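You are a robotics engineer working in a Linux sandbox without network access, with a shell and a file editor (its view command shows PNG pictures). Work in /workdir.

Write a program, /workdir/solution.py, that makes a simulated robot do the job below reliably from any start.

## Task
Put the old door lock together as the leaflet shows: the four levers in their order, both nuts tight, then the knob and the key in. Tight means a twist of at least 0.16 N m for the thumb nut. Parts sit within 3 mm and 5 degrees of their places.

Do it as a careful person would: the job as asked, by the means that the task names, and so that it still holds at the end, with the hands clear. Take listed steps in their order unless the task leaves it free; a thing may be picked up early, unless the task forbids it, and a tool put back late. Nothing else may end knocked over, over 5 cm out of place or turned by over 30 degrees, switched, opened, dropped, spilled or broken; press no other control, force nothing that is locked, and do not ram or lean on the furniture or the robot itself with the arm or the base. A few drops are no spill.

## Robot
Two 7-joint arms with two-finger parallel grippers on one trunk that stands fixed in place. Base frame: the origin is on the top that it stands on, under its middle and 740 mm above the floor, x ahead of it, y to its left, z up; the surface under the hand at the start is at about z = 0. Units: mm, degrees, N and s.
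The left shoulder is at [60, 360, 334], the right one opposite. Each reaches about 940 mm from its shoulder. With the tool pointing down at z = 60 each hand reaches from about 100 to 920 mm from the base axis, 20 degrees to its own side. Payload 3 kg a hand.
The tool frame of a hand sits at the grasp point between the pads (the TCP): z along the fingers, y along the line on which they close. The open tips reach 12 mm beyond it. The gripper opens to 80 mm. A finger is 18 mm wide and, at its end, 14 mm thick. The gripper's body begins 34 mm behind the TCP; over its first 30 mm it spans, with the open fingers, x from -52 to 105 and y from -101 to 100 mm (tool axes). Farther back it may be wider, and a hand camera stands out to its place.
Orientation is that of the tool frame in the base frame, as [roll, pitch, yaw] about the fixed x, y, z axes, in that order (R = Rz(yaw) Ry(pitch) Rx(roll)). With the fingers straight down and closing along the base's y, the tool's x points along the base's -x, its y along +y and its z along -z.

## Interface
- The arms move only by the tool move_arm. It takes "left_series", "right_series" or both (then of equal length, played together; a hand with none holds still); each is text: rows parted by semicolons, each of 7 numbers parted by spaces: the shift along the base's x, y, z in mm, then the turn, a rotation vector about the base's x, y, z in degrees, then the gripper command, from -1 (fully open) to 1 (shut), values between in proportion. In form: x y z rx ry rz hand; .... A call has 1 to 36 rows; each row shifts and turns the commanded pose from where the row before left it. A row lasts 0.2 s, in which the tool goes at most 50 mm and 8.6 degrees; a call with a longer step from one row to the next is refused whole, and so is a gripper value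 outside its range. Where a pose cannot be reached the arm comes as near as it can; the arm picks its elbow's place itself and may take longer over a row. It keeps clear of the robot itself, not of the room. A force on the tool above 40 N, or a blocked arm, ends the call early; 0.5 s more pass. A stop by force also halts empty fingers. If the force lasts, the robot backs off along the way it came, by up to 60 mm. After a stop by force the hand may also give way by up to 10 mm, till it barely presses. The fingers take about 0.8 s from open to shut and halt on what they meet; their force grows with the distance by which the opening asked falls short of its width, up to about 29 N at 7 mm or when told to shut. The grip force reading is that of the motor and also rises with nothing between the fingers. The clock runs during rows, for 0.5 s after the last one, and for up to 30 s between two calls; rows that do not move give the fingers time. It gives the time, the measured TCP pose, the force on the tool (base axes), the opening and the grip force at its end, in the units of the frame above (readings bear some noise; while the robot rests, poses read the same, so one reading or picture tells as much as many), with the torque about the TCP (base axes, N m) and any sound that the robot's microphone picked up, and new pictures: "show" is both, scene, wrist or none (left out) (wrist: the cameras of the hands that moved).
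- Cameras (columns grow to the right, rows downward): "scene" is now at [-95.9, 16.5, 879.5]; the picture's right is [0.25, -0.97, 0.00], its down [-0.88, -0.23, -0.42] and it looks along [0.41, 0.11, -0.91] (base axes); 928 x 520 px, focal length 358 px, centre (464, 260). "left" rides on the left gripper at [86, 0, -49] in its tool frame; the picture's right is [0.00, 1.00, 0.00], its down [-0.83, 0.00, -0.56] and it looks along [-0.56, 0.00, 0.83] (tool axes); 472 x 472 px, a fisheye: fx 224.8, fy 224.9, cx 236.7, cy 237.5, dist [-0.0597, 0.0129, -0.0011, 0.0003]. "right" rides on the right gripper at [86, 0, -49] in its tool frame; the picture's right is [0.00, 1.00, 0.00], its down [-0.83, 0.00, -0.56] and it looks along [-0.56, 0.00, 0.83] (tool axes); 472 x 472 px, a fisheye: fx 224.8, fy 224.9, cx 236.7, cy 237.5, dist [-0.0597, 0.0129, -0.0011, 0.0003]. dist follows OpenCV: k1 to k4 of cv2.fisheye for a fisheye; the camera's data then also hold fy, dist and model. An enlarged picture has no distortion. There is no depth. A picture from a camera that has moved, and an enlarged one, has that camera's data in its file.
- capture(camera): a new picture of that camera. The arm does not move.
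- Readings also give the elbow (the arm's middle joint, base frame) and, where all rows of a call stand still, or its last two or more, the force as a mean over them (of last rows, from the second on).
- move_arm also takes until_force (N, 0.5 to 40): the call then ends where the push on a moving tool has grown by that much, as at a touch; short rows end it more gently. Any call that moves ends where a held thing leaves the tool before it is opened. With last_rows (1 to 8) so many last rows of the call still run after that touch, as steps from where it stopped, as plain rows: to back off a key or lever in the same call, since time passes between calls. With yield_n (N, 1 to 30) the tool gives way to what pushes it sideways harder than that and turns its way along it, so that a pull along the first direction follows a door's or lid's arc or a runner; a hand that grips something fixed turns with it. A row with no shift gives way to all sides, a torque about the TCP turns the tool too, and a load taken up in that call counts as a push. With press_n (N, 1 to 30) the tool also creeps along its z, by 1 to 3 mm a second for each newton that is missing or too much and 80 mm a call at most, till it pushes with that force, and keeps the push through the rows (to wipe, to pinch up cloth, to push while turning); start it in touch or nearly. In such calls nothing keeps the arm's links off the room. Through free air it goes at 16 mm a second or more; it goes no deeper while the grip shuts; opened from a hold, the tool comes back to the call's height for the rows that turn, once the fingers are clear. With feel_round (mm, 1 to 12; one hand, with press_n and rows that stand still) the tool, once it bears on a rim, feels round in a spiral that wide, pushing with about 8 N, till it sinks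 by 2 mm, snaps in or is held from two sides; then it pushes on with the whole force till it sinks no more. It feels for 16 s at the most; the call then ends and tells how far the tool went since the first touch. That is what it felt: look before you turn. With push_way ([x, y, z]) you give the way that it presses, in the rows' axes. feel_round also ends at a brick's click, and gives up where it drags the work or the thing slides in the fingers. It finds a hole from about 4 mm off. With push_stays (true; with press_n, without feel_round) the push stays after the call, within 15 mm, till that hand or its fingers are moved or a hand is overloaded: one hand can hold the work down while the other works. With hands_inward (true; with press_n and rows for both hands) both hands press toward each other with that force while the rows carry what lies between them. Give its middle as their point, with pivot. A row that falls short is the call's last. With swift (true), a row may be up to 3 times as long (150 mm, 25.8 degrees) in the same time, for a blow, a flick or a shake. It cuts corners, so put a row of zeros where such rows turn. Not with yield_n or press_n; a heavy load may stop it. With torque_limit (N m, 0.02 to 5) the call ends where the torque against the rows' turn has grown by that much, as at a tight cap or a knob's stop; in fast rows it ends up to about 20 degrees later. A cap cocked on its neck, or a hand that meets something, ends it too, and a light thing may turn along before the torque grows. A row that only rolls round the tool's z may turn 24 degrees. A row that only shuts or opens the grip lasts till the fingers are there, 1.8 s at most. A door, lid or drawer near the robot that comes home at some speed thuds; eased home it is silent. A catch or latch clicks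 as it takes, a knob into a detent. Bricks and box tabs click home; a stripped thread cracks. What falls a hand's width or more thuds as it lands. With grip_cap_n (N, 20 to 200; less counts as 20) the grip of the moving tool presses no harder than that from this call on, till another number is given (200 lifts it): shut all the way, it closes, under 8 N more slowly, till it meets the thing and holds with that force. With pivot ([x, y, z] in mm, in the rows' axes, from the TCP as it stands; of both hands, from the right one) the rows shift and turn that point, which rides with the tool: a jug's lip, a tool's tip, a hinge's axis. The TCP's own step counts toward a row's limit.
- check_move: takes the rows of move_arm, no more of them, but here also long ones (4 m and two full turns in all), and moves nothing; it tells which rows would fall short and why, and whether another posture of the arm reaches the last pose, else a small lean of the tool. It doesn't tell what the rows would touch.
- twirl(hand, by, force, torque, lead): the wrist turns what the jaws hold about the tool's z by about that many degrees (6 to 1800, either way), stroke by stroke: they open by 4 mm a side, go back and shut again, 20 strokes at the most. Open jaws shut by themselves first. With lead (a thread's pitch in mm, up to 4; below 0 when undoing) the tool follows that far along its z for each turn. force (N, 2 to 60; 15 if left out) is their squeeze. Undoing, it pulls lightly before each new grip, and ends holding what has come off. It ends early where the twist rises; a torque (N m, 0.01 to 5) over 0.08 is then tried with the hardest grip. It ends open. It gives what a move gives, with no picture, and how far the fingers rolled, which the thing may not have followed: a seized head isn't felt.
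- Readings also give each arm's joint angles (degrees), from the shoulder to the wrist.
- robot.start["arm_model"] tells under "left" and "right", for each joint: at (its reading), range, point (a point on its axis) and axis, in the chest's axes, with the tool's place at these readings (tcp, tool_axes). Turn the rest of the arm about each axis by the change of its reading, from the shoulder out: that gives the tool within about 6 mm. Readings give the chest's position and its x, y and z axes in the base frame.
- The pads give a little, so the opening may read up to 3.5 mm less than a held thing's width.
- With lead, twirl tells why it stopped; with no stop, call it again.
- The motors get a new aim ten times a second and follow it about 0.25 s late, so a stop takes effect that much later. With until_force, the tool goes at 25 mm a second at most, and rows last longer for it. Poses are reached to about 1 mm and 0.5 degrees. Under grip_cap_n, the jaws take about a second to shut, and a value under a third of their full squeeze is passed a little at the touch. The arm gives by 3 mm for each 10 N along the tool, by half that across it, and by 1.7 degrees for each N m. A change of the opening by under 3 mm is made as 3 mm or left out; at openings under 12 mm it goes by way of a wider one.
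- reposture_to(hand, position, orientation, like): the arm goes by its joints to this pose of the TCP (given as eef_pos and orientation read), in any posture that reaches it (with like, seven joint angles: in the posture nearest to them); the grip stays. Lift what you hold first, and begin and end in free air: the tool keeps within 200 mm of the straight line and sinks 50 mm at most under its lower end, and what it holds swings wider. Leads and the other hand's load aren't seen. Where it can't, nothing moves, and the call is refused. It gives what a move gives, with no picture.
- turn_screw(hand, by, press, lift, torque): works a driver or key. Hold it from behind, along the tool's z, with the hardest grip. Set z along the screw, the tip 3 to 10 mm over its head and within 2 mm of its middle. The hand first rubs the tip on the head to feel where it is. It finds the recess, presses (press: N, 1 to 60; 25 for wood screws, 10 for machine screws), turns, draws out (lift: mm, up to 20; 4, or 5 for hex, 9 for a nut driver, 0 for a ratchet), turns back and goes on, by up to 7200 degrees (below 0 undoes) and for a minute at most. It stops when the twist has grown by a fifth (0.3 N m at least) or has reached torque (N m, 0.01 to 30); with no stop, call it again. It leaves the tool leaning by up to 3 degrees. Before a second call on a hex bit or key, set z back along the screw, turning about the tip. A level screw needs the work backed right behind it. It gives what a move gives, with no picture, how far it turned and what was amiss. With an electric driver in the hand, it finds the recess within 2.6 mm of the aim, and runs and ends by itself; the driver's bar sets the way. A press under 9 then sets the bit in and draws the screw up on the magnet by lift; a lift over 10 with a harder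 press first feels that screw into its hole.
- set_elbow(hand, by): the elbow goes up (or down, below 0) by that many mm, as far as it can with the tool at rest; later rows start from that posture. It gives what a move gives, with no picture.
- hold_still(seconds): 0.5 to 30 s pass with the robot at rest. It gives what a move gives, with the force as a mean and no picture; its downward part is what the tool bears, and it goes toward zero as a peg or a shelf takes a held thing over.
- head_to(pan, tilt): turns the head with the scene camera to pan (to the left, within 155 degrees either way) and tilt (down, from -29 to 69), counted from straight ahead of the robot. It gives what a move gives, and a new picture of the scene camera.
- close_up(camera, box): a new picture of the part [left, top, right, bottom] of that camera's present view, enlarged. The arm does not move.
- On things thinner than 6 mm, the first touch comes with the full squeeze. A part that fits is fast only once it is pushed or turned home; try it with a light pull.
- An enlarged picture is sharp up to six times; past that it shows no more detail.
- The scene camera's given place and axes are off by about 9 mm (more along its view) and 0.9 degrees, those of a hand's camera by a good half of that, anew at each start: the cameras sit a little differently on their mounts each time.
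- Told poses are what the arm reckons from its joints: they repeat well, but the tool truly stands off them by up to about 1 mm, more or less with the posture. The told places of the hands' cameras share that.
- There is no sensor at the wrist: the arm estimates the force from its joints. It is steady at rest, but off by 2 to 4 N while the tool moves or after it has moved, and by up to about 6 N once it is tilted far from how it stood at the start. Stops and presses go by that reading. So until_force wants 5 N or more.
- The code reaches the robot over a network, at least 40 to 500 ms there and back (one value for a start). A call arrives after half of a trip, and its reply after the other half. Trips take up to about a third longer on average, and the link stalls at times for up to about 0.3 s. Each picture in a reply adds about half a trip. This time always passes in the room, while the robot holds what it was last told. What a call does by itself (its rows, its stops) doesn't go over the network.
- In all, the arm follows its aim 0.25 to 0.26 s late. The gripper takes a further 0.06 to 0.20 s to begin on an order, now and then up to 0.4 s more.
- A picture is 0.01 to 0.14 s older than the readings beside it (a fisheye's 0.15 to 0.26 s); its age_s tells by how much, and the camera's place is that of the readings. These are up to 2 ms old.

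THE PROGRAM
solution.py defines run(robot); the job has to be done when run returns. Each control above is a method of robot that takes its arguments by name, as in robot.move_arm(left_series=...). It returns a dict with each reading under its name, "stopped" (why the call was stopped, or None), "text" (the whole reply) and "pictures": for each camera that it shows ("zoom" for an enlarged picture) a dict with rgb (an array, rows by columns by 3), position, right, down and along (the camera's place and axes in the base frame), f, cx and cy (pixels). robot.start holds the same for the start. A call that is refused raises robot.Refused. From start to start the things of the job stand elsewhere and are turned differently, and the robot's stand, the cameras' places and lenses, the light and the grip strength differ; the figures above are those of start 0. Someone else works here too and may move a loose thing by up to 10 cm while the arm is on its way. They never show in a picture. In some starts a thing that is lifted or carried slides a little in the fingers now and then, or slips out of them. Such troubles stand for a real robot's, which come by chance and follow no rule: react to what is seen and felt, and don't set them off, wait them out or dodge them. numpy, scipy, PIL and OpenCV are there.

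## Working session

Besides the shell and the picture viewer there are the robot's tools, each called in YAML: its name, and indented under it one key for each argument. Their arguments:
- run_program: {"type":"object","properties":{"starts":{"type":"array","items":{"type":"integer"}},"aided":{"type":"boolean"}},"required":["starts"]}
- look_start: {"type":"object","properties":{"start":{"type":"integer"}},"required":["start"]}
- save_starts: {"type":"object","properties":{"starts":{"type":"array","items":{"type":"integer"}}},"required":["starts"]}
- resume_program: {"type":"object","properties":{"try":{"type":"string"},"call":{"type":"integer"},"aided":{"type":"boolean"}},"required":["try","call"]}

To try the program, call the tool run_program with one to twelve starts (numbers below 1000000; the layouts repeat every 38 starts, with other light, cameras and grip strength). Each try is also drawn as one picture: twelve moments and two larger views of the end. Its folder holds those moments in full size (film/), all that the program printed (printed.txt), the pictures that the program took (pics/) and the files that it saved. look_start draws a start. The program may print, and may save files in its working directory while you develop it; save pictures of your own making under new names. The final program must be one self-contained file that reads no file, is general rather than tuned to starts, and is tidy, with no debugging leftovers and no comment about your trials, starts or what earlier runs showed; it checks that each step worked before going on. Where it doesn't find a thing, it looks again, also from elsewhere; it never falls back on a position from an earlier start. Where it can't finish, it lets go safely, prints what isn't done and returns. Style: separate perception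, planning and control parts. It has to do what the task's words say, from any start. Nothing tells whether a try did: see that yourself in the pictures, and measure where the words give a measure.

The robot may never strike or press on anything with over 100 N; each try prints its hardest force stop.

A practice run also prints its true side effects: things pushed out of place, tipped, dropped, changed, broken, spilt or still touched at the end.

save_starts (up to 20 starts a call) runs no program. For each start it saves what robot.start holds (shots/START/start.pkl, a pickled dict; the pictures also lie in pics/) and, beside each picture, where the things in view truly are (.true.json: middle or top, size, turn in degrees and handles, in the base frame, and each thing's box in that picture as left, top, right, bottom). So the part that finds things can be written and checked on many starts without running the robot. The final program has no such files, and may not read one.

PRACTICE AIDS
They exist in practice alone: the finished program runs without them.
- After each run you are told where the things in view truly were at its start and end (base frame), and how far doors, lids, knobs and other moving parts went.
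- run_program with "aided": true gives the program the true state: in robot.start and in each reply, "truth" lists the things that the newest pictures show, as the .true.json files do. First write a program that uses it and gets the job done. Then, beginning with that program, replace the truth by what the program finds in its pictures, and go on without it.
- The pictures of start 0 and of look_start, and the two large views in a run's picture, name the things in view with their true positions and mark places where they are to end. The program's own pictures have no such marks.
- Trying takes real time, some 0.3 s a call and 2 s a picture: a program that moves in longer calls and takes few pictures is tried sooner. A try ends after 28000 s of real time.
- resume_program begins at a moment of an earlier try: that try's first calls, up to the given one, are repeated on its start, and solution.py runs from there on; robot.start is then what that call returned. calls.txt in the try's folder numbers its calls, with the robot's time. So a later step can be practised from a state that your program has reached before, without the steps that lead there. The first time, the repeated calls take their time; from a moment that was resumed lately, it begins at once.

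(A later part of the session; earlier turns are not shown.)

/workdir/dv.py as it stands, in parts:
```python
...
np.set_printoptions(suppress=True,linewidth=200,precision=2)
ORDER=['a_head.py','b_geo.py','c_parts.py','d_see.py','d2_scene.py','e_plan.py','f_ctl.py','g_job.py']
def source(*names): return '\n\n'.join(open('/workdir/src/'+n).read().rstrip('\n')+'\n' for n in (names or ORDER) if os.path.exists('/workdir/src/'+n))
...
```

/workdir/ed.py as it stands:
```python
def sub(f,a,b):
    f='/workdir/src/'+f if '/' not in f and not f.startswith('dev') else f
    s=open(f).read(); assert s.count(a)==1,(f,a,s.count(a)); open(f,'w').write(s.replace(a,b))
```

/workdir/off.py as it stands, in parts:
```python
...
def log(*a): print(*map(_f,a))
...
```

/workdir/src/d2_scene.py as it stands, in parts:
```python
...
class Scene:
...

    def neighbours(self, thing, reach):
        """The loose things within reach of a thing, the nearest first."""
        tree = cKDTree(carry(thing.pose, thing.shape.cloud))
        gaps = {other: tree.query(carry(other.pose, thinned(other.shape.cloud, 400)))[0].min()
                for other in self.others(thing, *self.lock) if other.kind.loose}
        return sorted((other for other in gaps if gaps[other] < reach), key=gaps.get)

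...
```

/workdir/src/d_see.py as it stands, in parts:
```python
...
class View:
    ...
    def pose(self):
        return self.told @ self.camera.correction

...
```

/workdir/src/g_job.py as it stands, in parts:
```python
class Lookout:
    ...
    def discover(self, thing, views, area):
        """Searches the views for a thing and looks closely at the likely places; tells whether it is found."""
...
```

```bash
cd /workdir; head -c 29000 src/g_job.py
```

```text
class Lookout:
    """Brings the hands and their cameras about and keeps the scene up to date."""
    STATIONS = ((300, 570, 450), (320, 170, 450)), ((480, 650, 430), (470, 370, 480), (180, 90, 420))

    def __init__(self, body, scene, planner):
        self.body, self.scene, self.planner = body, scene, planner

    def travel(self, hand, tool, posture):
        """Brings a hand to a pose in free air, in about that posture."""
        if other_hand(hand) not in self.body.loads:
            self.park(other_hand(hand))
        with self.planner.attempt(hand, tool):
            (posture,), (reached,) = self.body.arms[hand].solve(tool[None], posture)
            if not reached:
                raise NoWay(f'the {hand} arm does not reach there')
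            self._follow_route(hand, tool, posture)

    def park(self, hand):
        tool, posture = self.planner.parks[hand]
        if norm(self.body.tool(hand)[:3, 3] - tool[:3, 3]) > 10:
            self._follow_route(hand, tool, posture)

    def _follow_route(self, hand, tool, posture):
        for stop in self.planner.route(hand, posture)[:-1]:
            self.body.swing(hand, self.body.arms[hand].chain(stop)[0][0], stop)
        self.body.swing(hand, tool, posture)

    def survey(self, stations):
        """Views of the table from stations (x, how far aside, z), with each hand on its own side."""
        views = []
        for hand, station in itertools.product(HANDS, stations):
            self.travel(hand, *self.planner.station(hand, *station))
            x, y = station[0], self.body.tool(hand)[1, 3]
            views.append(self.body.look(hand, raised(rectangle(x - 380, x + 400, y - 500, y + 500), 0), 0))
            for x0, y0 in itertools.product((x - 350, x + 10), (y - 400, y - 20)):
                views.append(self.body.look(hand, raised(rectangle(x0, x0 + 400, y0, y0 + 420), 0), 0))
        return views

    def views_of(self, point, reach, distance, slants, earlier=(), **options):
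        """Views of all within reach of a point, each from another side."""
        views = []
        for slant in slants:
            for _ in range(4):
                with contextlib.suppress(NoWay):
                    hand, tool, posture = self.planner.viewpoint(point, distance, [*earlier, *views], slant, **options)
                    self.travel(hand, tool, posture)
                    views.append(self.body.look(hand, point, reach))
                    break
        return views

    def view_of_pads(self, hand):
        self.body.set_opening(hand, 0)
        view = self.body.look(hand, carry(self.body.tool(hand), SHUT_PADS.corners), 12)
        self.body.set_opening(hand, FULL_OPENING)
        return view

    def explore(self):
        """Finds the table, the leaflet and the case, corrects the cameras, and looks for all the rest."""
        scene, views = self.scene, []
        for hand in HANDS:
            self.body.rise(hand, max(420 - self.body.tool(hand)[2, 3], 0))
        for stations in self.STATIONS:
            if scene['leaflet'].pose is None or scene['case'].pose is None:
                views += self.survey(stations)
                scene.table = table_extent(views, [scene['robot']])
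                if self.discover(scene['leaflet'], views, scene.table):
                    self.discover(scene['case'], views, scene.table)
        if scene['case'].pose is None:
            raise Trouble('the leaflet or the lock case is not found')
        scene.calibrate([view for hand in HANDS for view in self.views_of(
            scene['case'].middle, 105, 250, (10, 35, 35, 35, 25), hands=[hand], turned=True)],
            [self.view_of_pads(hand) for hand in HANDS])
        mark('calibrated')  #dev
        for thing in [scene['leaflet']] + scene.missing():
            self.discover(thing, views, scene.table)
        mark('explored')  #dev

    def discover(self, thing, views, area):
        """Searches the views for a thing and looks closely at the likely places; tells whether it is found."""
        tried = []
        for found in self.scene.candidates(thing, views, area):
            for score, pose in sorted(found, key=lambda item: -item[0])[:3]:
                middle = carry(pose, thing.shape.middle)
                log('candidate', thing.name, score, pose)  #dev
                if score > LIKELY and all(norm(middle - place) > 25 for place in tried):
                    tried.append(middle)
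                    self.scene.put(thing, pose)
                    if not thing.kind.loose or self.inspect(thing):
                        return True
        thing.pose = None
        return False

    def inspect(self, thing):
        """Looks closely at a thing from two sides; tells whether it is there."""
        reach = thing.shape.radius + 18
        views = self.views_of(thing.middle, reach, max(220, 2 * reach), (20, 30))
        thing.inspected = bool(views) and self.scene.refine(thing, views) > SEEN
        return thing.inspected

    def locate(self, thing):
        """Makes sure where a thing is: near its last place, or anywhere; tells whether it is found."""
        if thing.pose is not None:
            if thing.inspected or (thing.corners[:, 2].min() < 45 and self.inspect(thing)):
                return True
            place, thing.pose = thing.middle * [1, 1, 0], None
            if self.discover(thing, self.views_of(place, 170, 330, (10, 25)), area_round(place, 190)):
                return True
        return any(self.discover(thing, self.survey(stations), self.scene.table) for stations in self.STATIONS)

    def confirm(self, hand, thing):
        """Checks from where a hand is that a thing has not moved by much, and notes just where it is."""
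        view = self.body.look(hand, thing.corners, 10)
        pose = self.scene.track(thing, [view], shift(*thing.middle), (3, 3, 1.2, 2, 2, 4), ((4, 4, 0, 0, 0, 5), 0.8))
        thing.inspected = pose is not None and np.max(norm(carry(pose, thing.shape.corners) - thing.corners)) < 6
        if thing.inspected:
            thing.pose = thing.kind.rested(pose)
        return thing.inspected

    def regard(self, hand, views=()):
        """Measures how a held thing sits in the fingers. The key, seen on edge, needs a view from the side."""
        thing = self.body.loads[hand][0]
        if thing is self.scene['key'] and all(view.camera.hand == hand for view in views):
            return
        views = views or [self.body.look(hand, thing.corners, 8)]
        pose = self.scene.track(thing, views, self.body.tool(hand), (2, 0.5, 2, 1, 6, 2), ((2, 0, 2, 0, 5, 3), 0.6),
                                ((8, 0, 8, 0, 20, 10), 1.6), ((16, 0, 16, 0, 70, 0), 4.0))
        thing.pose = self.scene.right_way_round(thing, thing.pose if pose is None else pose, views)
        self.body.bear(hand, thing)

    def side_views(self, hand):
        """The other hand's view of what a hand holds over the lock, shifted so that both agree on the lock."""
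        thing, tool = self.body.loads[hand][0], self.body.tool(hand)
        views = self.views_of(thing.middle, 45, 260, [55], hands=[other_hand(hand)], along=tool[:3, 1])
        if views:
            whole = self.body.look(other_hand(hand), self.scene['case'].corners, 4)
            for view in (whole, *views):
                view.blinds.append((gripper_shape(round(self.body.opening(hand))), tool))
            views[0].told = inverse(self.scene.lock_offset([whole, *views])) @ views[0].told
        return views

    def sight_lock(self, views):
        """Measures where the lock is as a hand sees it in the posture that it has now; tells whether it shows."""
        offset = self.scene.lock_offset(views)
        self.scene.put(self.scene['case'], offset @ self.scene['case'].pose)
        return not np.array_equal(offset, np.eye(4))

    def sight_lock_past(self, hold):
        """The same from beside the lock, for a hand whose load would hide it from above."""
        for tool in self.planner.lookouts_past(hold):
            self.travel(hold.hand, tool, hold.posture)
            if self.sight_lock([self.body.look(hold.hand, self.scene['case'].corners, 6)]):
                break

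    def place_is_free(self, hand, thing, pose):
        """Whether bare wood shows where a held thing is to be laid."""
        spots = carry(pose, thinned(thing.shape.cloud, 60))[:, None] * [1, 1, 0] + lattice((-15, 15), (-15, 15), [0])
        spots = spots.reshape(-1, 3)
        view = self.body.look(hand, spots, 10)
        spots = spots[view.shows(spots, [thing])]
        odd = spots[view.look_up(view.colours['wood'], view.project(spots)[0]) < 0.2]
        log('place', len(odd), len(spots))  #dev
        if len(odd) > 0.08 * len(spots):
            self.scene.cluttered = np.concatenate([self.scene.cluttered, odd])
        return len(odd) <= 0.08 * len(spots)


class Handler:
    """Takes things, hands them over, lays them down and lets go of them."""

    def __init__(self, lookout):
        self.lookout, self.body, self.scene, self.planner = lookout, lookout.body, lookout.scene, lookout.planner

    def take(self, thing, hold, spare):
        """Grips a thing by a hold, having looked at it twice on the way in."""
        hand, opening = hold.hand, np.clip(hold.width + 2 * spare, 12, FULL_OPENING)
        self.lookout.travel(hand, thing.pose @ hold.grip @ shift(z=-STANDOFF), hold.posture)
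        self.body.set_opening(hand, opening)
        for gap in (22, 0):
            if not self.lookout.confirm(hand, thing):
                raise Trouble(f'the {thing.name} is no longer where it was')
            goal = thing.pose @ hold.grip @ shift(z=-gap)
            if not gap:
                self.body.settle(hand, goal @ shift(z=-20), np.zeros(3), 0.5)
            touched = self.body.feel_to(hand, goal, 4.5 if gap else 2.5)
            log('approach', gap, touched, step_between(goal, self.body.tool(hand)))  #dev
            with self.planner.attempt(hand, goal):
                if norm(self.body.tool(hand)[:3, 3] - goal[:3, 3]) > 2.5:
                    raise Trouble(f'the fingers do not get to the {thing.name}')
        if not touched and is_shallow(thing, hold):
            self.body.feel_to(hand, shift(z=-2.5) @ goal, 0.8, 5)
            log('deeper', step_between(goal, self.body.tool(hand)))  #dev
        self.body.set_opening(hand, 0)
        thing.inspected = False
        log('gap', self.body.opening(hand), hold.width)  #dev
        with self.planner.attempt(hand, goal):
            if not max(hold.width - 4.5, 0.8) < self.body.opening(hand) < hold.width + 2:
                self.body.set_opening(hand, opening)
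                raise Trouble(f'the fingers did not close on the {thing.name} as they should')
        for neighbour in self.scene.neighbours(thing, 4):
            neighbour.inspected = False
        thing.pose = self.body.tool(hand) @ inverse(hold.grip)
        self.body.bear(hand, thing)

    def lift(self, hand):
        thing = self.body.loads[hand][0]
        self.draw_back(hand, np.clip(self.scene.ceiling - thing.corners[:, 2].min(), 30, STANDOFF))
        self.lookout.regard(hand)

    def draw_back(self, hand, height):
        self.body.glide(hand, shift(*self.planner.way_up(hand, height)) @ self.body.tool(hand), 15)

    def hold(self, hand):
        """The hold that a hand has now."""
        return Hold(hand, self.body.loads[hand][1], self.body.opening(hand) + 1, 0.0)

    def release(self, hand, spare):
        thing = self.body.loads.pop(hand)[0]
        self.body.set_opening(hand, np.clip(self.body.opening(hand) + 1 + 2 * spare, 12, FULL_OPENING))
        return thing

    def hand_over(self, give, take):
        thing = self.body.loads[give.hand][0]
        self.lookout.travel(give.hand, give.pose @ give.grip, give.posture)
        self.lookout.regard(give.hand)
        self.take(thing, take, TABLE_SPARE)
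        self.release(give.hand, 2 * TABLE_SPARE)
        self.body.glide(give.hand, self.body.tool(give.hand) @ shift(z=-STANDOFF), 15)
        self.lookout.park(give.hand)
        self.lookout.regard(take.hand)

    def lay_down(self, hold):
        """Lays a held thing on the table; tells whether it did, or found the place taken."""
        hand, thing = hold.hand, self.body.loads[hold.hand][0]
        self.lookout.travel(hand, shift(z=STANDOFF) @ hold.pose @ hold.grip, hold.posture)
        if not self.lookout.place_is_free(hand, thing, hold.pose):
            return False
        self.lookout.regard(hand)
        self.body.feel_to(hand, shift(z=3) @ hold.pose @ self.body.loads[hand][1])
        self.set_down(hand, 11)
        return True

    def set_down(self, hand, depth):
        """Lowers a held thing till it touches something, lets go and draws back."""
        touched = self.body.feel_to(hand, shift(z=-depth) @ self.body.tool(hand), 1.5, 5)
        log('set down', touched, self.body.loads[hand][0].pose)  #dev
        self.release(hand, TABLE_SPARE).inspected = False
        self.body.rise(hand, STANDOFF)

    def recover(self):
        """Frees the hands after something went wrong: what they hold is laid down, and they draw back."""
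        for hand in HANDS:
            with contextlib.suppress(Trouble):
                if hand not in self.body.loads and self.body.commands[hand] == 1:
                    self.body.set_opening(hand, max(self.body.gaps.get(hand, 0) + 4, 12))
                if self.body.tool(hand)[2, 3] < 110:
                    self.draw_back(hand, min(120 - self.body.tool(hand)[2, 3], STANDOFF))
                elif len(self.body.loads) == 1 and hand not in self.body.loads:
                    self.body.glide(hand, self.body.tool(hand) @ shift(z=-30))
        for hand, (thing, _) in list(self.body.loads.items()):
            with contextlib.suppress(Trouble):
                for _ in range(3):
                    if self.lay_down(self.planner.plan(thing, [self.hold(hand)], least=-2).hold):
                        break
            with contextlib.suppress(Trouble):
                while hand in self.body.loads:
                    height = thing.corners[:, 2].min()
                    touched = self.body.feel_to(hand, shift(z=-np.clip(height + 3, 3, 150)) @ self.body.tool(hand))
                    if touched or not 0 < thing.corners[:, 2].min() < height - 20:
                        self.set_down(hand, 1)


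# ---------------------------------------------------------------------------------------------
# The job
# ---------------------------------------------------------------------------------------------

# A step of the leaflet. seat: the part's pose on its base; entry: how high over the seat it first meets the lock;
# drop: how high over the seat it is let go; focus: its points that have to meet the lock, the main one first.
Step = namedtuple('Step', 'name base seat entry drop focus')

STEPS = (
    Step('dead bolt', 'case', shift(-38, PIVOT[1], FLOOR), 18, 0, [(38, 0, 0), (-40, 0, 0)]),
    *(Step(f'{material} lever', 'case', shift(-19, PIVOT[1], FLOOR + BOLT_PLATE + k * LEVER_PLATE),
           14.4 - k * LEVER_PLATE, max(5.8 - k * LEVER_PLATE, 3), [(19, 0, 0), (-20, 0, 0)])
      for k, (material, _) in enumerate(LEVERS)),
    Step('follower', 'case', shift(*KNOB_WAY, FLOOR), 3.4, 0, [(0, 0, 0), (0, 15, 10), (0, -15, 10)]),
    Step('latch', 'case', shift(-16.5, LATCH_WAY, FLOOR), 18, 0, [(-20, 0, 0), (-60, 0, 0), (60, 0, 0)]),
    Step('cover', 'case', shift(z=RIM), STUD_TOP - RIM, 0, [(0, 0, 0), *raised(np.array(STUDS), 0)]),
    *(Step(f'{which} nut', 'case', shift(*stud, COVER_TOP), STUD_TOP - COVER_TOP, 4.3, [(0, 0, 0), (0, 0, 15)])
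      for which, stud in zip(('first', 'second'), STUDS)),
    Step('knob', 'follower', shift(z=5.5), 14.8, 0, [(0, 0, 0), (0, 0, 20)]),
    Step('key', 'cover', shift(*KEY_WAY, FLOOR - RIM), 21, 0, [(0, 0, 0), (-12, 0, 19), (0, 0, 66)]),
)


class Job:
    def __init__(self, robot):
        self.body = Body(robot)
        self.scene = Scene([arm.shoulder for arm in self.body.arms.values()])
        self.planner = Planner(self.body, self.scene)
        self.lookout = Lookout(self.body, self.scene, self.planner)
        self.handler = Handler(self.lookout)
        self.to_do = list(STEPS)
        watch(self)  #dev

    def run(self):
        try:
            self.lookout.explore()
            while self.to_do:
                mark(self.to_do[0].name)  #dev
                if self.to_do[0].name == 'cover':
                    self.review(('black lever', 'follower'))
                self.do(self.to_do[0])
                self.to_do.pop(0)
        except Trouble as trouble:
            print(f'Stopped, because {trouble}. Not done: {", ".join(step.name for step in self.to_do)}.')
        self.handler.recover()
        for hand in HANDS:
            with contextlib.suppress(Trouble):
                self.lookout.park(hand)

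    def do(self, step):
        """Brings a part to its seat, trying again where something goes wrong."""
        thing, reason = self.scene[step.name], 'it could not be gripped as needed'
        for _ in range(10):
            try:
                if self.advance(step):
                    self.scene.lock.append(thing)
                    return
            except Lost:
                raise
            except Trouble as trouble:
                log('TROUBLE', trouble)  #dev
                reason, thing.inspected = trouble, False
                self.handler.recover()
        raise Trouble(f'the {thing.name} does not come to its place ({reason})')

    def advance(self, step):
        """Does the next thing that a step needs; tells whether its part then sits in its place."""
        thing = self.scene[step.name]
        self.find(thing)
        if 'nut' in step.name and self.lies_within(step, 7, 8):
            hand = self.tighten(step)
        elif self.lies_within(step, 6, 8) and self.check(step):
            return True
        else:
            hand = self.move(thing, step)
        return hand is not None and self.check(step, hand)

    def review(self, names):
        """Looks again at parts that later ones may have nudged, and puts them right if need be."""
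        for step in STEPS:
            if step.name in names and not self.check(step):
                self.scene.lock.remove(self.scene[step.name])
                self.do(step)

    def find(self, thing):
        """Locates a thing; if it does not show, things that lie on others are laid aside first."""
        while not self.lookout.locate(thing):
            on_top = [other for other in self.scene.others(*self.scene.lock)
                      if other.name in ('dead bolt', 'latch', 'cover') and other.corners[:, 2].max() > 26]
            if not on_top:
                raise Lost(f'the {thing.name} is not found')
            self.find(on_top[0])
            self.move(on_top[0])

    def seats(self, step):
        """The poses in which a part counts as in its place."""
        return self.scene[step.base].pose @ step.seat @ self.scene[step.name].kind.twins

    def seat(self, step):
        """The one of these poses that is turned most nearly as the part is."""
        seats = self.seats(step)
        return seats[turn_between(seats, self.scene[step.name].pose).argmin()]

    def lies_within(self, step, distance, angle):
        """Whether a part is thought to be that near to its seat."""
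        thing, seat = self.scene[step.name], self.seat(step)
        miss = step_between(seat @ shift(*thing.shape.middle), thing.pose @ shift(*thing.shape.middle))
        log('sits?', step.name, miss)  #dev
        return norm(miss[:3]) < distance and norm(miss[3:5] if 'nut' in step.name else miss[3:]) < angle

    def move(self, thing, step=None):
        """Takes a thing and brings it to its seat, or else a step nearer to it; with no step it is laid aside.
        Gives the hand, if it let go of the thing at its seat."""
        seats = shift(z=step.drop) @ self.seats(step) if step else None
        slant = 4 if 'nut' in thing.name else 50
        takes, spare = self.planner.takes(thing)
        in_the_way = self.scene.burdens(thing) or ([] if takes else self.scene.neighbours(thing, 60))
        if in_the_way and (step or self.scene.burdens(thing)):
            log('in the way', in_the_way[0].name)  #dev
            self.find(in_the_way[0])
            self.move(in_the_way[0])
            return None
        if not takes:
            raise Trouble(f'there is no way to grip the {thing.name}')
        plan = self.planner.plan(thing, takes, seats, slant)
        hold = plan.hold.before
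        log('plan', thing.name, plan.where, hold.hand, hold.grip, hold.cost, plan.hold.cost, hold.posture, plan.hold.posture)  #dev
        self.handler.take(thing, hold, spare)
        self.handler.lift(hand := hold.hand)
        for _ in range(4):
            plan = self.planner.plan(thing, [self.handler.hold(hand)], seats, slant + 3, least=-1)
            log('then', plan.where, plan.hold.grip, plan.hold.pose)  #dev
            if plan.where == 'seat':
                if self.insert(step, plan.hold):
                    return hand
            elif plan.where == 'hand':
                self.handler.hand_over(plan.hold, plan.then)
                hand = plan.then.hand
            elif self.handler.lay_down(plan.hold):
                return None
        raise Trouble(f'there is no place for the {thing.name}')

    def pictures(self, step, hand):
        """A view of a part and the whole lock, and a close one of where they meet."""
        thing, focus = self.scene[step.name], np.array(step.focus, float)
        meeting = np.concatenate([carry(thing.pose, focus), carry(shift(z=step.entry) @ self.seat(step), focus[:1])])
        return [self.body.look(hand, np.concatenate([thing.corners, self.scene['case'].corners]), 4),
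                self.body.look(hand, meeting, 16)]

    def aim(self, step, hand):
        """The tool pose that brings a held part to its seat, by what the hand's camera sees now."""
        views = self.pictures(step, hand)
        if step.name != 'cover':
            self.lookout.sight_lock(views)
        self.lookout.regard(hand, views + (self.lookout.side_views(hand) if step.name == 'key' else []))
        if step.base == 'follower':
            follower = self.scene['follower']
            follower.pose = fit(self.scene.socket, follower.pose, views[1:], [self.scene[step.name]],
                                (0.6, 0.6, 0.2, 0.1, 0.1, 3), 0.8)
        thing, grip = self.body.loads[hand]
        seat = self.seat(step)
        if 'nut' in step.name:
            seat = seat @ yaw(heading(inverse(seat) @ thing.pose))
        return seat @ grip

    def insert(self, step, hold):
        """Lowers a held part into its seat and lets go; tells whether it did, or found it held otherwise."""
        hand, thing, body = hold.hand, self.scene[step.name], self.body
        if step.name == 'cover':
            self.lookout.sight_lock_past(hold)
        self.lookout.travel(hand, shift(z=STANDOFF) @ hold.pose @ hold.grip, hold.posture)
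        goal = self.aim(step, hand)
        if turn_between(goal, body.tool(hand)) > 20:
            return False
        body.feel_to(hand, shift(z=step.entry + 9) @ goal)
        for _ in range(5):
            goal = self.aim(step, hand)
            point = carry(inverse(body.loads[hand][1]), np.array(step.focus[0], float))
            log('aim', step_between(body.tool(hand), goal), 'grip', body.loads[hand][1])  #dev
            body.settle(hand, shift(z=step.entry + 2.5) @ goal, point, 0.3)
            log('settled', step_between(body.tool(hand), goal))  #dev
            mark('hover ' + step.name)  #dev
            if self.press_home(step, hand, goal):
                break
            body.rise(hand, goal[2, 3] + step.entry + 9 - body.tool(hand)[2, 3])
        else:
            raise Trouble(f'the {thing.name} does not go in')
        if 'nut' in step.name:
            self.screw_down(hand)
        else:
            self.handler.release(hand, SEAT_SPARE)
        thing.pose = self.seat(step)
        body.rise(hand, 45)
        return True

    def press_home(self, step, hand, goal):
        """Feels the held part down to its seat; tells whether it got there."""
        def is_home():
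            return self.body.tool(hand)[2, 3] - goal[2, 3] < min(2 * step.drop, step.drop + 1.5) + 1.3

        self.body.feel_to(hand, shift(z=step.drop - 0.8) @ goal, 1.5)
        log('press', step_between(goal, self.body.tool(hand)), self.body.state[hand + '_contact_force'])  #dev
        if not is_home():
            self.body.feel_round(hand, 3, 8)
            log('felt', step_between(goal, self.body.tool(hand)), self.body.state[hand + '_contact_force'])  #dev
        return is_home()

    def tighten(self, step):
        """Grips a nut that is on its stud already and screws it down; gives the hand."""
        nut = self.scene[step.name]
        holds = self.planner.holds(nut, nut.pose[None], self.planner.offers(nut), TABLE_SPARE, slant=10)[0]
        if not holds:
            raise Trouble(f'there is no way to grip the {nut.name}')
        self.handler.take(nut, holds[0], TABLE_SPARE)
        self.screw_down(holds[0].hand)
        self.body.rise(holds[0].hand, 45)
        return holds[0].hand

    def screw_down(self, hand):
        """Turns a nut down its stud till it is tight; where the fingers slide on it, a lesser twist has to show."""
        for by, torque in ((1080, 0.25),) * 3 + ((90, 0.21), (90, 0.18)):
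            if self.body.twirl(hand, by, torque, THREAD_PITCH):
                return
        raise Trouble('a nut does not get tight')

    def is_seated(self, step, hand):
        """Whether a hand's camera shows a part in its place."""
        thing, believed = self.scene[step.name], self.scene[step.name].pose
        views = self.pictures(step, hand)
        if thing is not self.scene['cover']:
            self.lookout.sight_lock(views)
        seat = thing.pose = self.seat(step)
        pose = self.scene.track(thing, views, shift(*thing.middle), (1.5, 1.5, 1.5, 3, 3, 3),
                                ((2, 2, 3, 0, 0, 3), 0.8), ((2, 2, 0, 6, 6, 0), 0.8))
        thing.pose = believed if pose is None else pose
        return pose is not None and self.lies_within(step, 2.4, 4)

    def check(self, step, hand=None):
        """Whether a part sits in its place, seen by the hand that brought it or else from other sides."""
        thing, views = self.scene[step.name], []
        along = self.seat(step)[:3, 1] if step.name == 'key' else None
        if hand and along is None and self.is_seated(step, hand):
            return True
        for slant in (20, 30) if along is None else (50, 40):
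            views += self.lookout.views_of(thing.middle, 60, 230, [slant], views, along=along)
            if views and self.is_seated(step, views[-1].camera.hand):
                return True
        thing.inspected = False
        return False


def run(robot):
    Job(robot).run()
```

```bash
cd /workdir; tail -c +29001 src/g_job.py; cat devtail.py; cat lg.sh rp.sh; cat t2.py
```

```text
# ---- development only ----
import os as _os, pickle as _pickle, time as _time
np.set_printoptions(suppress=True, linewidth=220, precision=2)
_D = {'calls': 0, 'views': 0, 't0': _time.time()}
def _f(a):
    if isinstance(a, np.ndarray) and a.shape == (4, 4):
        e = Rotation.from_matrix(a[:3, :3]).as_euler('xyz', degrees=True)
        return '<%.1f %.1f %.1f | %.1f %.1f %.1f>' % (*a[:3, 3], *e)
    if isinstance(a, (float, np.floating)): return '%.2f' % a
    return str(a)
def log(*a):
    with open('log.txt', 'a') as f: f.write('[%d v%d %ds] ' % (_D['calls'], _D['views'], _time.time() - _D['t0']) + ' '.join(map(_f, a)) + '\n')
def watch(job):
    body, scene = job.body, job.scene
    _D.update(body=body, scene=scene, job=job); _os.makedirs('v', exist_ok=True)
    _pickle.dump({k: v for k, v in body.robot.start.items() if k != 'truth'}, open('start.pkl', 'wb'))
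def snapshot():
    b, s = _D['body'], _D['scene']
    return dict(poses={n: t.pose for n, t in s.things.items()}, corr={h: c.correction for h, c in b.cameras.items()}, lock=[t.name for t in s.lock],
                loads={h: (t.name, g) for h, (t, g) in b.loads.items()}, commands=dict(b.commands), calls=_D['calls'], gaps=dict(b.gaps),
                table=s.table, inspected={n: t.inspected for n, t in s.things.items()}, to_do=[t.name for t in _D['job'].to_do],
                state={k: v for k, v in b.state.items() if k not in ('pictures', 'truth', 'arm_model')})
def mark(name):
    _pickle.dump(snapshot(), open('state_%03d_%s.pkl' % (_D['calls'], name.replace(' ', '_')), 'wb')); log('=====', name)
_call = Body.call
def _logged_call(self, control, **arguments):
    if control != 'close_up' and _D.get('pending'):
        for k in _D.pop('pending'): _pickle.dump(snapshot(), open('v/%03d.after' % k, 'wb'))
    _D['calls'] += 1
    try: reply = _call(self, control, **arguments)
    except Slip as e: log('SLIP', e, self.state['stopped']); raise
    except Trouble as e: log('REFUSED', e, str(arguments)[:400], self.state['left_joint angles'], self.state['right_joint angles']); _D['calls'] -= 1; raise
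    if reply.get('stopped'): log('stopped', control, reply['stopped'])
    with open('replies.txt', 'a') as f: f.write('#%d %s %s\n%s\n' % (_D['calls'], control, str(arguments)[:300], reply['text'][:2500].split('truth')[0]))
    if control == 'close_up':
        p = dict(reply['pictures']['zoom']); cv2.imwrite('v/%03d.png' % _D['views'], np.asarray(p.pop('rgb'))[..., ::-1])
        h = arguments['camera']
        _pickle.dump(dict(pic=p, hand=h, tool=self.tool(h), opening=self.opening(h), before=snapshot(), truth=reply.get('truth')), open('v/%03d.pkl' % _D['views'], 'wb'))
        _D.setdefault('pending', []).append(_D['views']); _D['views'] += 1
    return reply
Body.call = _logged_call
_run = run
def _unplain(o):
    if isinstance(o, dict): return np.array(o['__a']) if '__a' in o else {k: _unplain(v) for k, v in o.items()}
    return [_unplain(v) for v in o] if isinstance(o, list) else o
def _resumed(robot):
    import base64
    st, start = _unplain(_pickle.loads(base64.b64decode(_SAVED)))
    class R:
        def __getattr__(self, k): return start if k == 'start' else getattr(robot, k)
    job = Job(R()); b, s = job.body, job.scene
    b.state = {**b.state, **st['state'], **robot.start}
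    for n, p in st['poses'].items(): s[n].pose = p; s[n].inspected = st['inspected'][n]
    for h, c in st['corr'].items(): b.cameras[h].correction = c
    s.lock = [s[n] for n in st['lock']]; s.table = st['table']
    b.loads = {h: (s[n], g) for h, (n, g) in st['loads'].items()}; b.commands = st['commands']; b.gaps = st['gaps']
    job.to_do = [t for t in STEPS if t.name in st['to_do']]; _D['calls'] = st['calls']
    job.lookout.explore = lambda: None
    return job
def run(robot):
    try:
        if '_SAVED' in globals(): globals().get('experiment', Job.run)(_resumed(robot))
        else: _run(robot)
    except Exception:
        import traceback; log(traceback.format_exc()); print(traceback.format_exc()[-700:])
    mark('end')
#!/bin/bash
# lg.sh RUN [from-pattern]: compact log
f=$(ls -d runs/$1*)/log.txt
sed -n "/${2:-.}/,\$p" $f | grep -v -E 'force on the tool changed|approach 22|settled|= hover' | sed -E 's/ +/ /g; s/\[ /[/g; s/ ([0-9]+)s\]/]/' | cut -c1-${3:-170}
#!/bin/bash
# rp.sh RUN CALL...: the reply of calls, short
f=$(ls -d runs/$1*)/replies.txt; shift
for c in "$@"; do awk -v c="#$c" '$1==c{p=1;print substr($0,1,110);next} /^#[0-9]/{p=0} p' $f | grep -v -E '^(chest|head|time_s|.*_elbow|.*_gripper_force|.*wrist_torque)' | cut -c1-330 | tr '\n' ' ' | sed -E 's/(left|right)_//g'; echo; done
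# planner over the true layouts
from off import *
import sys
job=offline('016',119); P=job.planner; S=job.scene; B=job.body
for h in HANDS:
    B.state[h+'_joint angles']=list(P.parks[h][1])
def layout(s):
    for t in S.things.values():
        if t.name!='robot': t.pose=None
    S.lock=[S['case'],S['jig']]; nuts=['first nut','second nut']; odd={}
    for n,t in truth_of(s):
        c=np.array(t['centre'],float); a=t['yaw']
        if n=='nut':
            if not nuts: continue
            n=nuts.pop(0)
        th=S[n]
        p=shift(*c)@yaw(a)@shift(*-th.shape.middle)
        if n=='case': p[2,3]=12; p[:2,3]=c[:2]; S.put(th,p); continue
        if n=='leaflet': p=shift(*c[:2])@yaw(a)
        elif abs(p[2,3]-th.kind.height)<2 : p[2,3]=th.kind.height
        elif n=='key' and abs(p[2,3]-5)<2: p[2,3]=5
        else: odd[n]=(round(p[2,3]),t['tilt'])
        th.pose=p
    low=S['case'].pose[:2,3]; S.table=(low[0]-410,low[0]+430,low[1]-650,low[1]+650)
    return odd
if __name__=='__main__':
  for s in map(int,sys.argv[1:]):
    odd=layout(s); out=[]; t0=time.time()
    for step in STEPS:
        th=S[step.name]
        if th.pose is None: out.append(step.name+':missing'); th.pose=job.seats(step)[0]; S.lock.append(th); continue
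        takes,spare=P.takes(th)
        if not takes: r='NOGRIP'+str(th.pose[:2,3].round())
        else:
            try:
                plan=P.plan(th,takes,shift(z=step.drop)@job.seats(step),4 if 'nut' in step.name else 50)
                r='' if plan.where=='seat' and plan.hold.cost<8 else '%s%.0f'%(plan.where,plan.hold.cost)
            except Trouble as e: r='NOPLAN'
        if r: out.append(step.name+':'+r)
        th.pose=job.seats(step)[0]; S.lock.append(th)
    print(s,odd,' | '.join(out),'%.0fs'%(time.time()-t0),flush=True)
```

```bash
cd /workdir; cat > /tmp/e1.py <<'EOF'
from ed import sub
sub('g_job.py', """                if self.discover(scene['leaflet'], views, scene.table):
                    self.discover(scene['case'], views, scene.table)
""", """                log('table', scene.table)  #dev
                if self.discover(scene['leaflet'], views, scene.table):
                    scene.end_table_behind_leaflet()
                    self.discover(scene['case'], views, scene.table)
""")
sub('d2_scene.py', """    def neighbours(self, thing, reach):""", """    def end_table_behind_leaflet(self):
        \"\"\"The leaflet stands at the back of the table, which bounds where the wall can be.\"\"\"
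        near, far, right, left = self.table
        self.table = near, np.clip(far, *self['leaflet'].pose[0, 3] + np.array([110, 235])), right, left

    def neighbours(self, thing, reach):""")
EOF
PYTHONPATH=. python3 /tmp/e1.py; python3 build.py; python3 -c "import solution"; cat build.py
```

```text
2367 lines
import sys,re
from dv import source
s=source()
if len(sys.argv)>1 and sys.argv[1]=='final':
    s=''.join(l for l in s.splitlines(True) if not l.rstrip().endswith('#dev'))
else:
    s+=open('devtail.py').read()
    for extra in sys.argv[1:]: s+=open(extra).read()
compile(s,'solution.py','exec'); open('solution.py','w').write(s); print(len(s.splitlines()),'lines')
```

run_program:
  starts: [0,1,2,22,29,36]
  aided: true

```text
start 0: the program ran to its end; ended at 1787 s after 863 calls; force stops 0; side effects: none; picture: runs/037_start0/film.png
truly, at the start (base frame, mm): dead bolt middle [518.0, 392.0, 8.0], turned 159.0 degrees; brass lock lever middle [336.0, 479.0, 16.0], turned 9.0 degrees; steel lock lever middle [352.0, 380.0, 16.0], turned 9.0 degrees; copper lock lever middle [328.0, 528.0, 16.0], turned 9.0 degrees; black lock lever middle [344.0, 430.0, 16.0], turned 9.0 degrees; latch bolt middle [248.0, 545.0, 6.0], turned -116.0 degrees; brass follower middle [223.0, 393.0, 11.0], turned 26.0 degrees; lock cover middle [192.0, -171.0, 9.0], turned -48.0 degrees; white door knob middle [226.0, -354.0, 33.0], turned -177.0 degrees; iron door key middle [385.0, -166.0, 43.0], turned -89.0 degrees; thumb nut middle [452.0, -236.0, 8.0], turned 122.0 degrees; thumb nut middle [540.0, -185.0, 8.0], turned 87.0 degrees; leaflet middle [585.0, 114.0, 133.0], turned -93.0 degrees; lock case middle [350.0, 100.0, 30.0], turned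 -90.0 degrees; knob block middle [384.0, -117.0, 13.0], turned -89.0 degrees; lock parts board middle [350.0, 405.0, 8.0], turned -81.0 degrees
truly, at the end (base frame, mm): dead bolt middle [329.0, 140.0, 24.0], turned -90.0 degrees; brass lock lever middle [329.0, 120.0, 20.0], turned -90.0 degrees; steel lock lever middle [329.0, 120.0, 23.0], turned -90.0 degrees; copper lock lever middle [329.0, 120.0, 25.0], turned -90.0 degrees; black lock lever middle [329.0, 120.0, 28.0], turned -91.0 degrees; latch bolt middle [375.0, 116.0, 22.0], turned -90.0 degrees; brass follower middle [351.0, 60.0, 27.0], turned 89.0 degrees; lock cover middle [350.0, 101.0, 43.0], turned -90.0 degrees; white door knob middle [350.0, 61.0, 53.0], turned 89.0 degrees; iron door key middle [533.0, -219.0, 3.0], turned -60.0 degrees; thumb nut middle [356.0, 158.0, 44.0], turned -54.0 degrees; thumb nut middle [317.0, 44.0, 45.0], turned -169.0 degrees
solution.py:2173: UserWarning: Gimbal lock detected. Setting third angle to zero since it is not possible to uniquely determine all angles.
  log('plan', thing.name, plan.where, hold.hand, hold.grip, hold.cost, plan.hold.cost, hold.posture, plan.hold.posture)  #dev
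solution.py:2178: UserWarning: Gimbal lock detected. Setting third angle to zero since it is not possible to uniquely determine all angles.
  log('then', plan.where, plan.hold.grip, plan.hold.pose)  #dev
Stopped, because the key does not come to its place (there is no way to grip the key). Not done: key.

start 1: the program ran to its end; ended at 1446 s after 586 calls; force stops 0; side effects: none; picture: runs/037_start1/film.png
truly, at the start (base frame, mm): dead bolt middle [220.0, 598.0, 13.0], turned 168.0 degrees; brass lock lever middle [317.0, 577.0, 16.0], turned -19.0 degrees; steel lock lever middle [285.0, 482.0, 16.0], turned -19.0 degrees; copper lock lever middle [333.0, 624.0, 16.0], turned -19.0 degrees; black lock lever middle [301.0, 530.0, 16.0], turned -19.0 degrees; latch bolt middle [236.0, 242.0, 6.0], turned 106.0 degrees; brass follower middle [440.0, 354.0, 11.0], turned -103.0 degrees; lock cover middle [176.0, 32.0, 9.0], turned 111.0 degrees; white door knob middle [299.0, -232.0, 33.0], turned 147.0 degrees; iron door key middle [393.0, -120.0, 43.0], turned -108.0 degrees; thumb nut middle [315.0, -84.0, 8.0], turned -14.0 degrees; thumb nut middle [370.0, 53.0, 8.0], turned -77.0 degrees; leaflet middle [639.0, 77.0, 133.0], turned -94.0 degrees; lock parts board middle [294.0, 505.0, 8.0], turned -109.0 degrees; knob block middle [408.0, -74.0, 13.0], turned -108.0 degrees; lock case middle [350.0, 200.0, 30.0], turned -90.0 degrees
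truly, at the end (base frame, mm): dead bolt middle [328.0, 236.0, 24.0], turned -90.0 degrees; brass lock lever middle [328.0, 218.0, 20.0], turned -90.0 degrees; steel lock lever middle [328.0, 218.0, 23.0], turned -90.0 degrees; copper lock lever middle [328.0, 218.0, 25.0], turned -90.0 degrees; black lock lever middle [329.0, 219.0, 28.0], turned -90.0 degrees; latch bolt middle [374.0, 217.0, 22.0], turned -90.0 degrees; brass follower middle [350.0, 159.0, 27.0], turned -88.0 degrees; lock cover middle [350.0, 200.0, 43.0], turned -90.0 degrees; white door knob middle [350.0, 160.0, 53.0], turned -86.0 degrees; iron door key middle [356.0, 227.0, 54.0], turned -90.0 degrees; thumb nut middle [355.0, 258.0, 45.0], turned 12.0 degrees; thumb nut middle [317.0, 143.0, 45.0], turned -82.0 degrees

start 2: the program ran to its end; ended at 1258 s after 607 calls; force stops 0; side effects: none; picture: runs/037_start2/film.png
truly, at the start (base frame, mm): dead bolt middle [468.0, 405.0, 8.0], turned 165.0 degrees; brass lock lever middle [283.0, 397.0, 16.0], turned 11.0 degrees; steel lock lever middle [302.0, 299.0, 16.0], turned 11.0 degrees; copper lock lever middle [274.0, 446.0, 16.0], turned 11.0 degrees; black lock lever middle [293.0, 348.0, 16.0], turned 11.0 degrees; latch bolt middle [214.0, 479.0, 17.0], turned -56.0 degrees; brass follower middle [243.0, 85.0, 11.0], turned 65.0 degrees; lock cover middle [78.0, -182.0, 9.0], turned -172.0 degrees; white door knob middle [442.0, -266.0, 33.0], turned -15.0 degrees; iron door key middle [340.0, -238.0, 43.0], turned -76.0 degrees; thumb nut middle [207.0, -173.0, 8.0], turned -50.0 degrees; thumb nut middle [159.0, 56.0, 8.0], turned 14.0 degrees; leaflet middle [614.0, 82.0, 133.0], turned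 -99.0 degrees; lock case middle [350.0, 50.0, 30.0], turned -90.0 degrees; lock parts board middle [299.0, 324.0, 8.0], turned -79.0 degrees; knob block middle [329.0, -191.0, 13.0], turned -76.0 degrees
truly, at the end (base frame, mm): dead bolt middle [327.0, 90.0, 24.0], turned -90.0 degrees; brass lock lever middle [327.0, 70.0, 20.0], turned -90.0 degrees; steel lock lever middle [327.0, 70.0, 23.0], turned -90.0 degrees; copper lock lever middle [328.0, 70.0, 25.0], turned -89.0 degrees; black lock lever middle [328.0, 70.0, 28.0], turned -90.0 degrees; latch bolt middle [374.0, 67.0, 22.0], turned -89.0 degrees; brass follower middle [350.0, 11.0, 27.0], turned 91.0 degrees; lock cover middle [349.0, 51.0, 43.0], turned -90.0 degrees; white door knob middle [442.0, -266.0, 33.0], turned -15.0 degrees; iron door key middle [340.0, -238.0, 43.0], turned -76.0 degrees; thumb nut middle [355.0, 109.0, 45.0], turned 124.0 degrees; thumb nut middle [159.0, 56.0, 8.0], turned 14.0 degrees
Stopped, because the second nut does not come to its place (the second nut is no longer where it was). Not done: second nut, knob, key.

start 22: the program ran to its end; ended at 2076 s after 859 calls; force stops 0; side effects: none; picture: runs/037_start22/film.png
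truly, at the start (base frame, mm): dead bolt middle [180.0, 62.0, 8.0], turned 129.0 degrees; brass lock lever middle [343.0, 304.0, 16.0], turned -6.0 degrees; steel lock lever middle [332.0, 204.0, 16.0], turned -6.0 degrees; copper lock lever middle [348.0, 353.0, 16.0], turned -6.0 degrees; black lock lever middle [338.0, 254.0, 16.0], turned -6.0 degrees; latch bolt middle [286.0, 188.0, 17.0], turned 111.0 degrees; brass follower middle [447.0, -253.0, 11.0], turned 123.0 degrees; lock cover middle [261.0, -379.0, 9.0], turned -12.0 degrees; white door knob middle [181.0, -73.0, 33.0], turned -136.0 degrees; iron door key middle [447.0, -441.0, 43.0], turned -72.0 degrees; thumb nut middle [428.0, -518.0, 8.0], turned 97.0 degrees; thumb nut middle [297.0, -254.0, 8.0], turned 147.0 degrees; knob block middle [433.0, -394.0, 13.0], turned -72.0 degrees; leaflet middle [613.0, -72.0, 133.0], turned -93.0 degrees; lock case middle [350.0, -100.0, 30.0], turned -90.0 degrees; lock parts board middle [337.0, 229.0, 8.0], turned -96.0 degrees
truly, at the end (base frame, mm): dead bolt middle [328.0, -62.0, 24.0], turned -90.0 degrees; brass lock lever middle [328.0, -82.0, 20.0], turned -90.0 degrees; steel lock lever middle [328.0, -81.0, 23.0], turned -89.0 degrees; copper lock lever middle [328.0, -81.0, 25.0], turned -89.0 degrees; black lock lever middle [328.0, -81.0, 28.0], turned -91.0 degrees; latch bolt middle [374.0, -83.0, 22.0], turned -90.0 degrees; brass follower middle [350.0, -140.0, 27.0], turned 88.0 degrees; lock cover middle [351.0, -101.0, 43.0], turned -90.0 degrees; white door knob middle [350.0, -140.0, 53.0], turned 89.0 degrees; iron door key middle [424.0, -79.0, 24.0], turned 91.0 degrees; thumb nut middle [316.0, -157.0, 45.0], turned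 -45.0 degrees; thumb nut middle [356.0, -43.0, 45.0], turned -141.0 degrees
Stopped, because the key is not found. Not done: key.

start 29: the program ran to its end; ended at 2100 s after 738 calls; force stops 0; side effects: none; picture: runs/037_start29/film.png
truly, at the start (base frame, mm): dead bolt middle [449.0, 333.0, 8.0], turned 60.0 degrees; brass lock lever middle [279.0, 334.0, 16.0], turned -5.0 degrees; steel lock lever middle [272.0, 234.0, 16.0], turned -5.0 degrees; copper lock lever middle [283.0, 384.0, 16.0], turned -5.0 degrees; black lock lever middle [275.0, 284.0, 16.0], turned -5.0 degrees; latch bolt middle [299.0, 257.0, 22.0], turned -109.0 degrees; brass follower middle [467.0, -54.0, 11.0], turned 170.0 degrees; lock cover middle [211.0, -257.0, 9.0], turned 165.0 degrees; white door knob middle [418.0, -468.0, 33.0], turned 143.0 degrees; iron door key middle [527.0, -352.0, 43.0], turned -93.0 degrees; thumb nut middle [219.0, -95.0, 8.0], turned -69.0 degrees; thumb nut middle [342.0, -298.0, 8.0], turned -144.0 degrees; leaflet middle [627.0, 6.0, 133.0], turned -92.0 degrees; lock parts board middle [276.0, 259.0, 8.0], turned -95.0 degrees; lock case middle [350.0, -50.0, 30.0], turned -90.0 degrees; knob block middle [529.0, -303.0, 13.0], turned -93.0 degrees
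truly, at the end (base frame, mm): dead bolt middle [329.0, -10.0, 24.0], turned -90.0 degrees; brass lock lever middle [328.0, -30.0, 20.0], turned -91.0 degrees; steel lock lever middle [328.0, -31.0, 23.0], turned -91.0 degrees; copper lock lever middle [328.0, -31.0, 25.0], turned -91.0 degrees; black lock lever middle [328.0, -30.0, 28.0], turned -91.0 degrees; latch bolt middle [374.0, -33.0, 22.0], turned -90.0 degrees; brass follower middle [350.0, -90.0, 27.0], turned 88.0 degrees; lock cover middle [350.0, -50.0, 43.0], turned -90.0 degrees; white door knob middle [350.0, -91.0, 53.0], turned 88.0 degrees; iron door key middle [355.0, -23.0, 54.0], turned -90.0 degrees; thumb nut middle [315.0, -105.0, 45.0], turned -157.0 degrees; thumb nut middle [356.0, 8.0, 45.0], turned 27.0 degrees

start 36: the program ran to its end; ended at 1398 s after 631 calls; force stops 0; side effects: none; picture: runs/037_start36/film.png
truly, at the start (base frame, mm): dead bolt middle [383.0, 334.0, 16.0], turned 142.0 degrees; brass lock lever middle [314.0, 389.0, 16.0], turned 5.0 degrees; steel lock lever middle [324.0, 289.0, 16.0], turned 6.0 degrees; copper lock lever middle [309.0, 439.0, 16.0], turned 6.0 degrees; black lock lever middle [306.0, 353.0, 16.0], turned -31.0 degrees; latch bolt middle [289.0, 196.0, 17.0], turned 40.0 degrees; brass follower middle [206.0, -56.0, 11.0], turned 132.0 degrees; lock cover middle [169.0, -209.0, 9.0], turned 36.0 degrees; white door knob middle [331.0, -219.0, 33.0], turned -14.0 degrees; iron door key middle [463.0, -305.0, 43.0], turned -64.0 degrees; thumb nut middle [482.0, -58.0, 8.0], turned 35.0 degrees; thumb nut middle [294.0, -136.0, 8.0], turned 26.0 degrees; leaflet middle [658.0, 12.0, 133.0], turned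 -88.0 degrees; lock parts board middle [324.0, 314.0, 8.0], turned -84.0 degrees; knob block middle [442.0, -261.0, 13.0], turned -64.0 degrees; lock case middle [350.0, 0.0, 30.0], turned -90.0 degrees
truly, at the end (base frame, mm): dead bolt middle [327.0, 38.0, 24.0], turned -90.0 degrees; brass lock lever middle [328.0, 18.0, 20.0], turned -90.0 degrees; steel lock lever middle [327.0, 18.0, 23.0], turned -90.0 degrees; copper lock lever middle [327.0, 18.0, 25.0], turned -90.0 degrees; black lock lever middle [327.0, 18.0, 28.0], turned -89.0 degrees; latch bolt middle [374.0, 18.0, 22.0], turned -90.0 degrees; lock cover middle [350.0, -1.0, 43.0], turned -90.0 degrees; white door knob middle [351.0, -40.0, 53.0], turned 90.0 degrees; iron door key middle [355.0, 27.0, 54.0], turned -90.0 degrees; thumb nut middle [316.0, -57.0, 45.0], turned -179.0 degrees; thumb nut middle [355.0, 58.0, 45.0], turned 54.0 degrees
```

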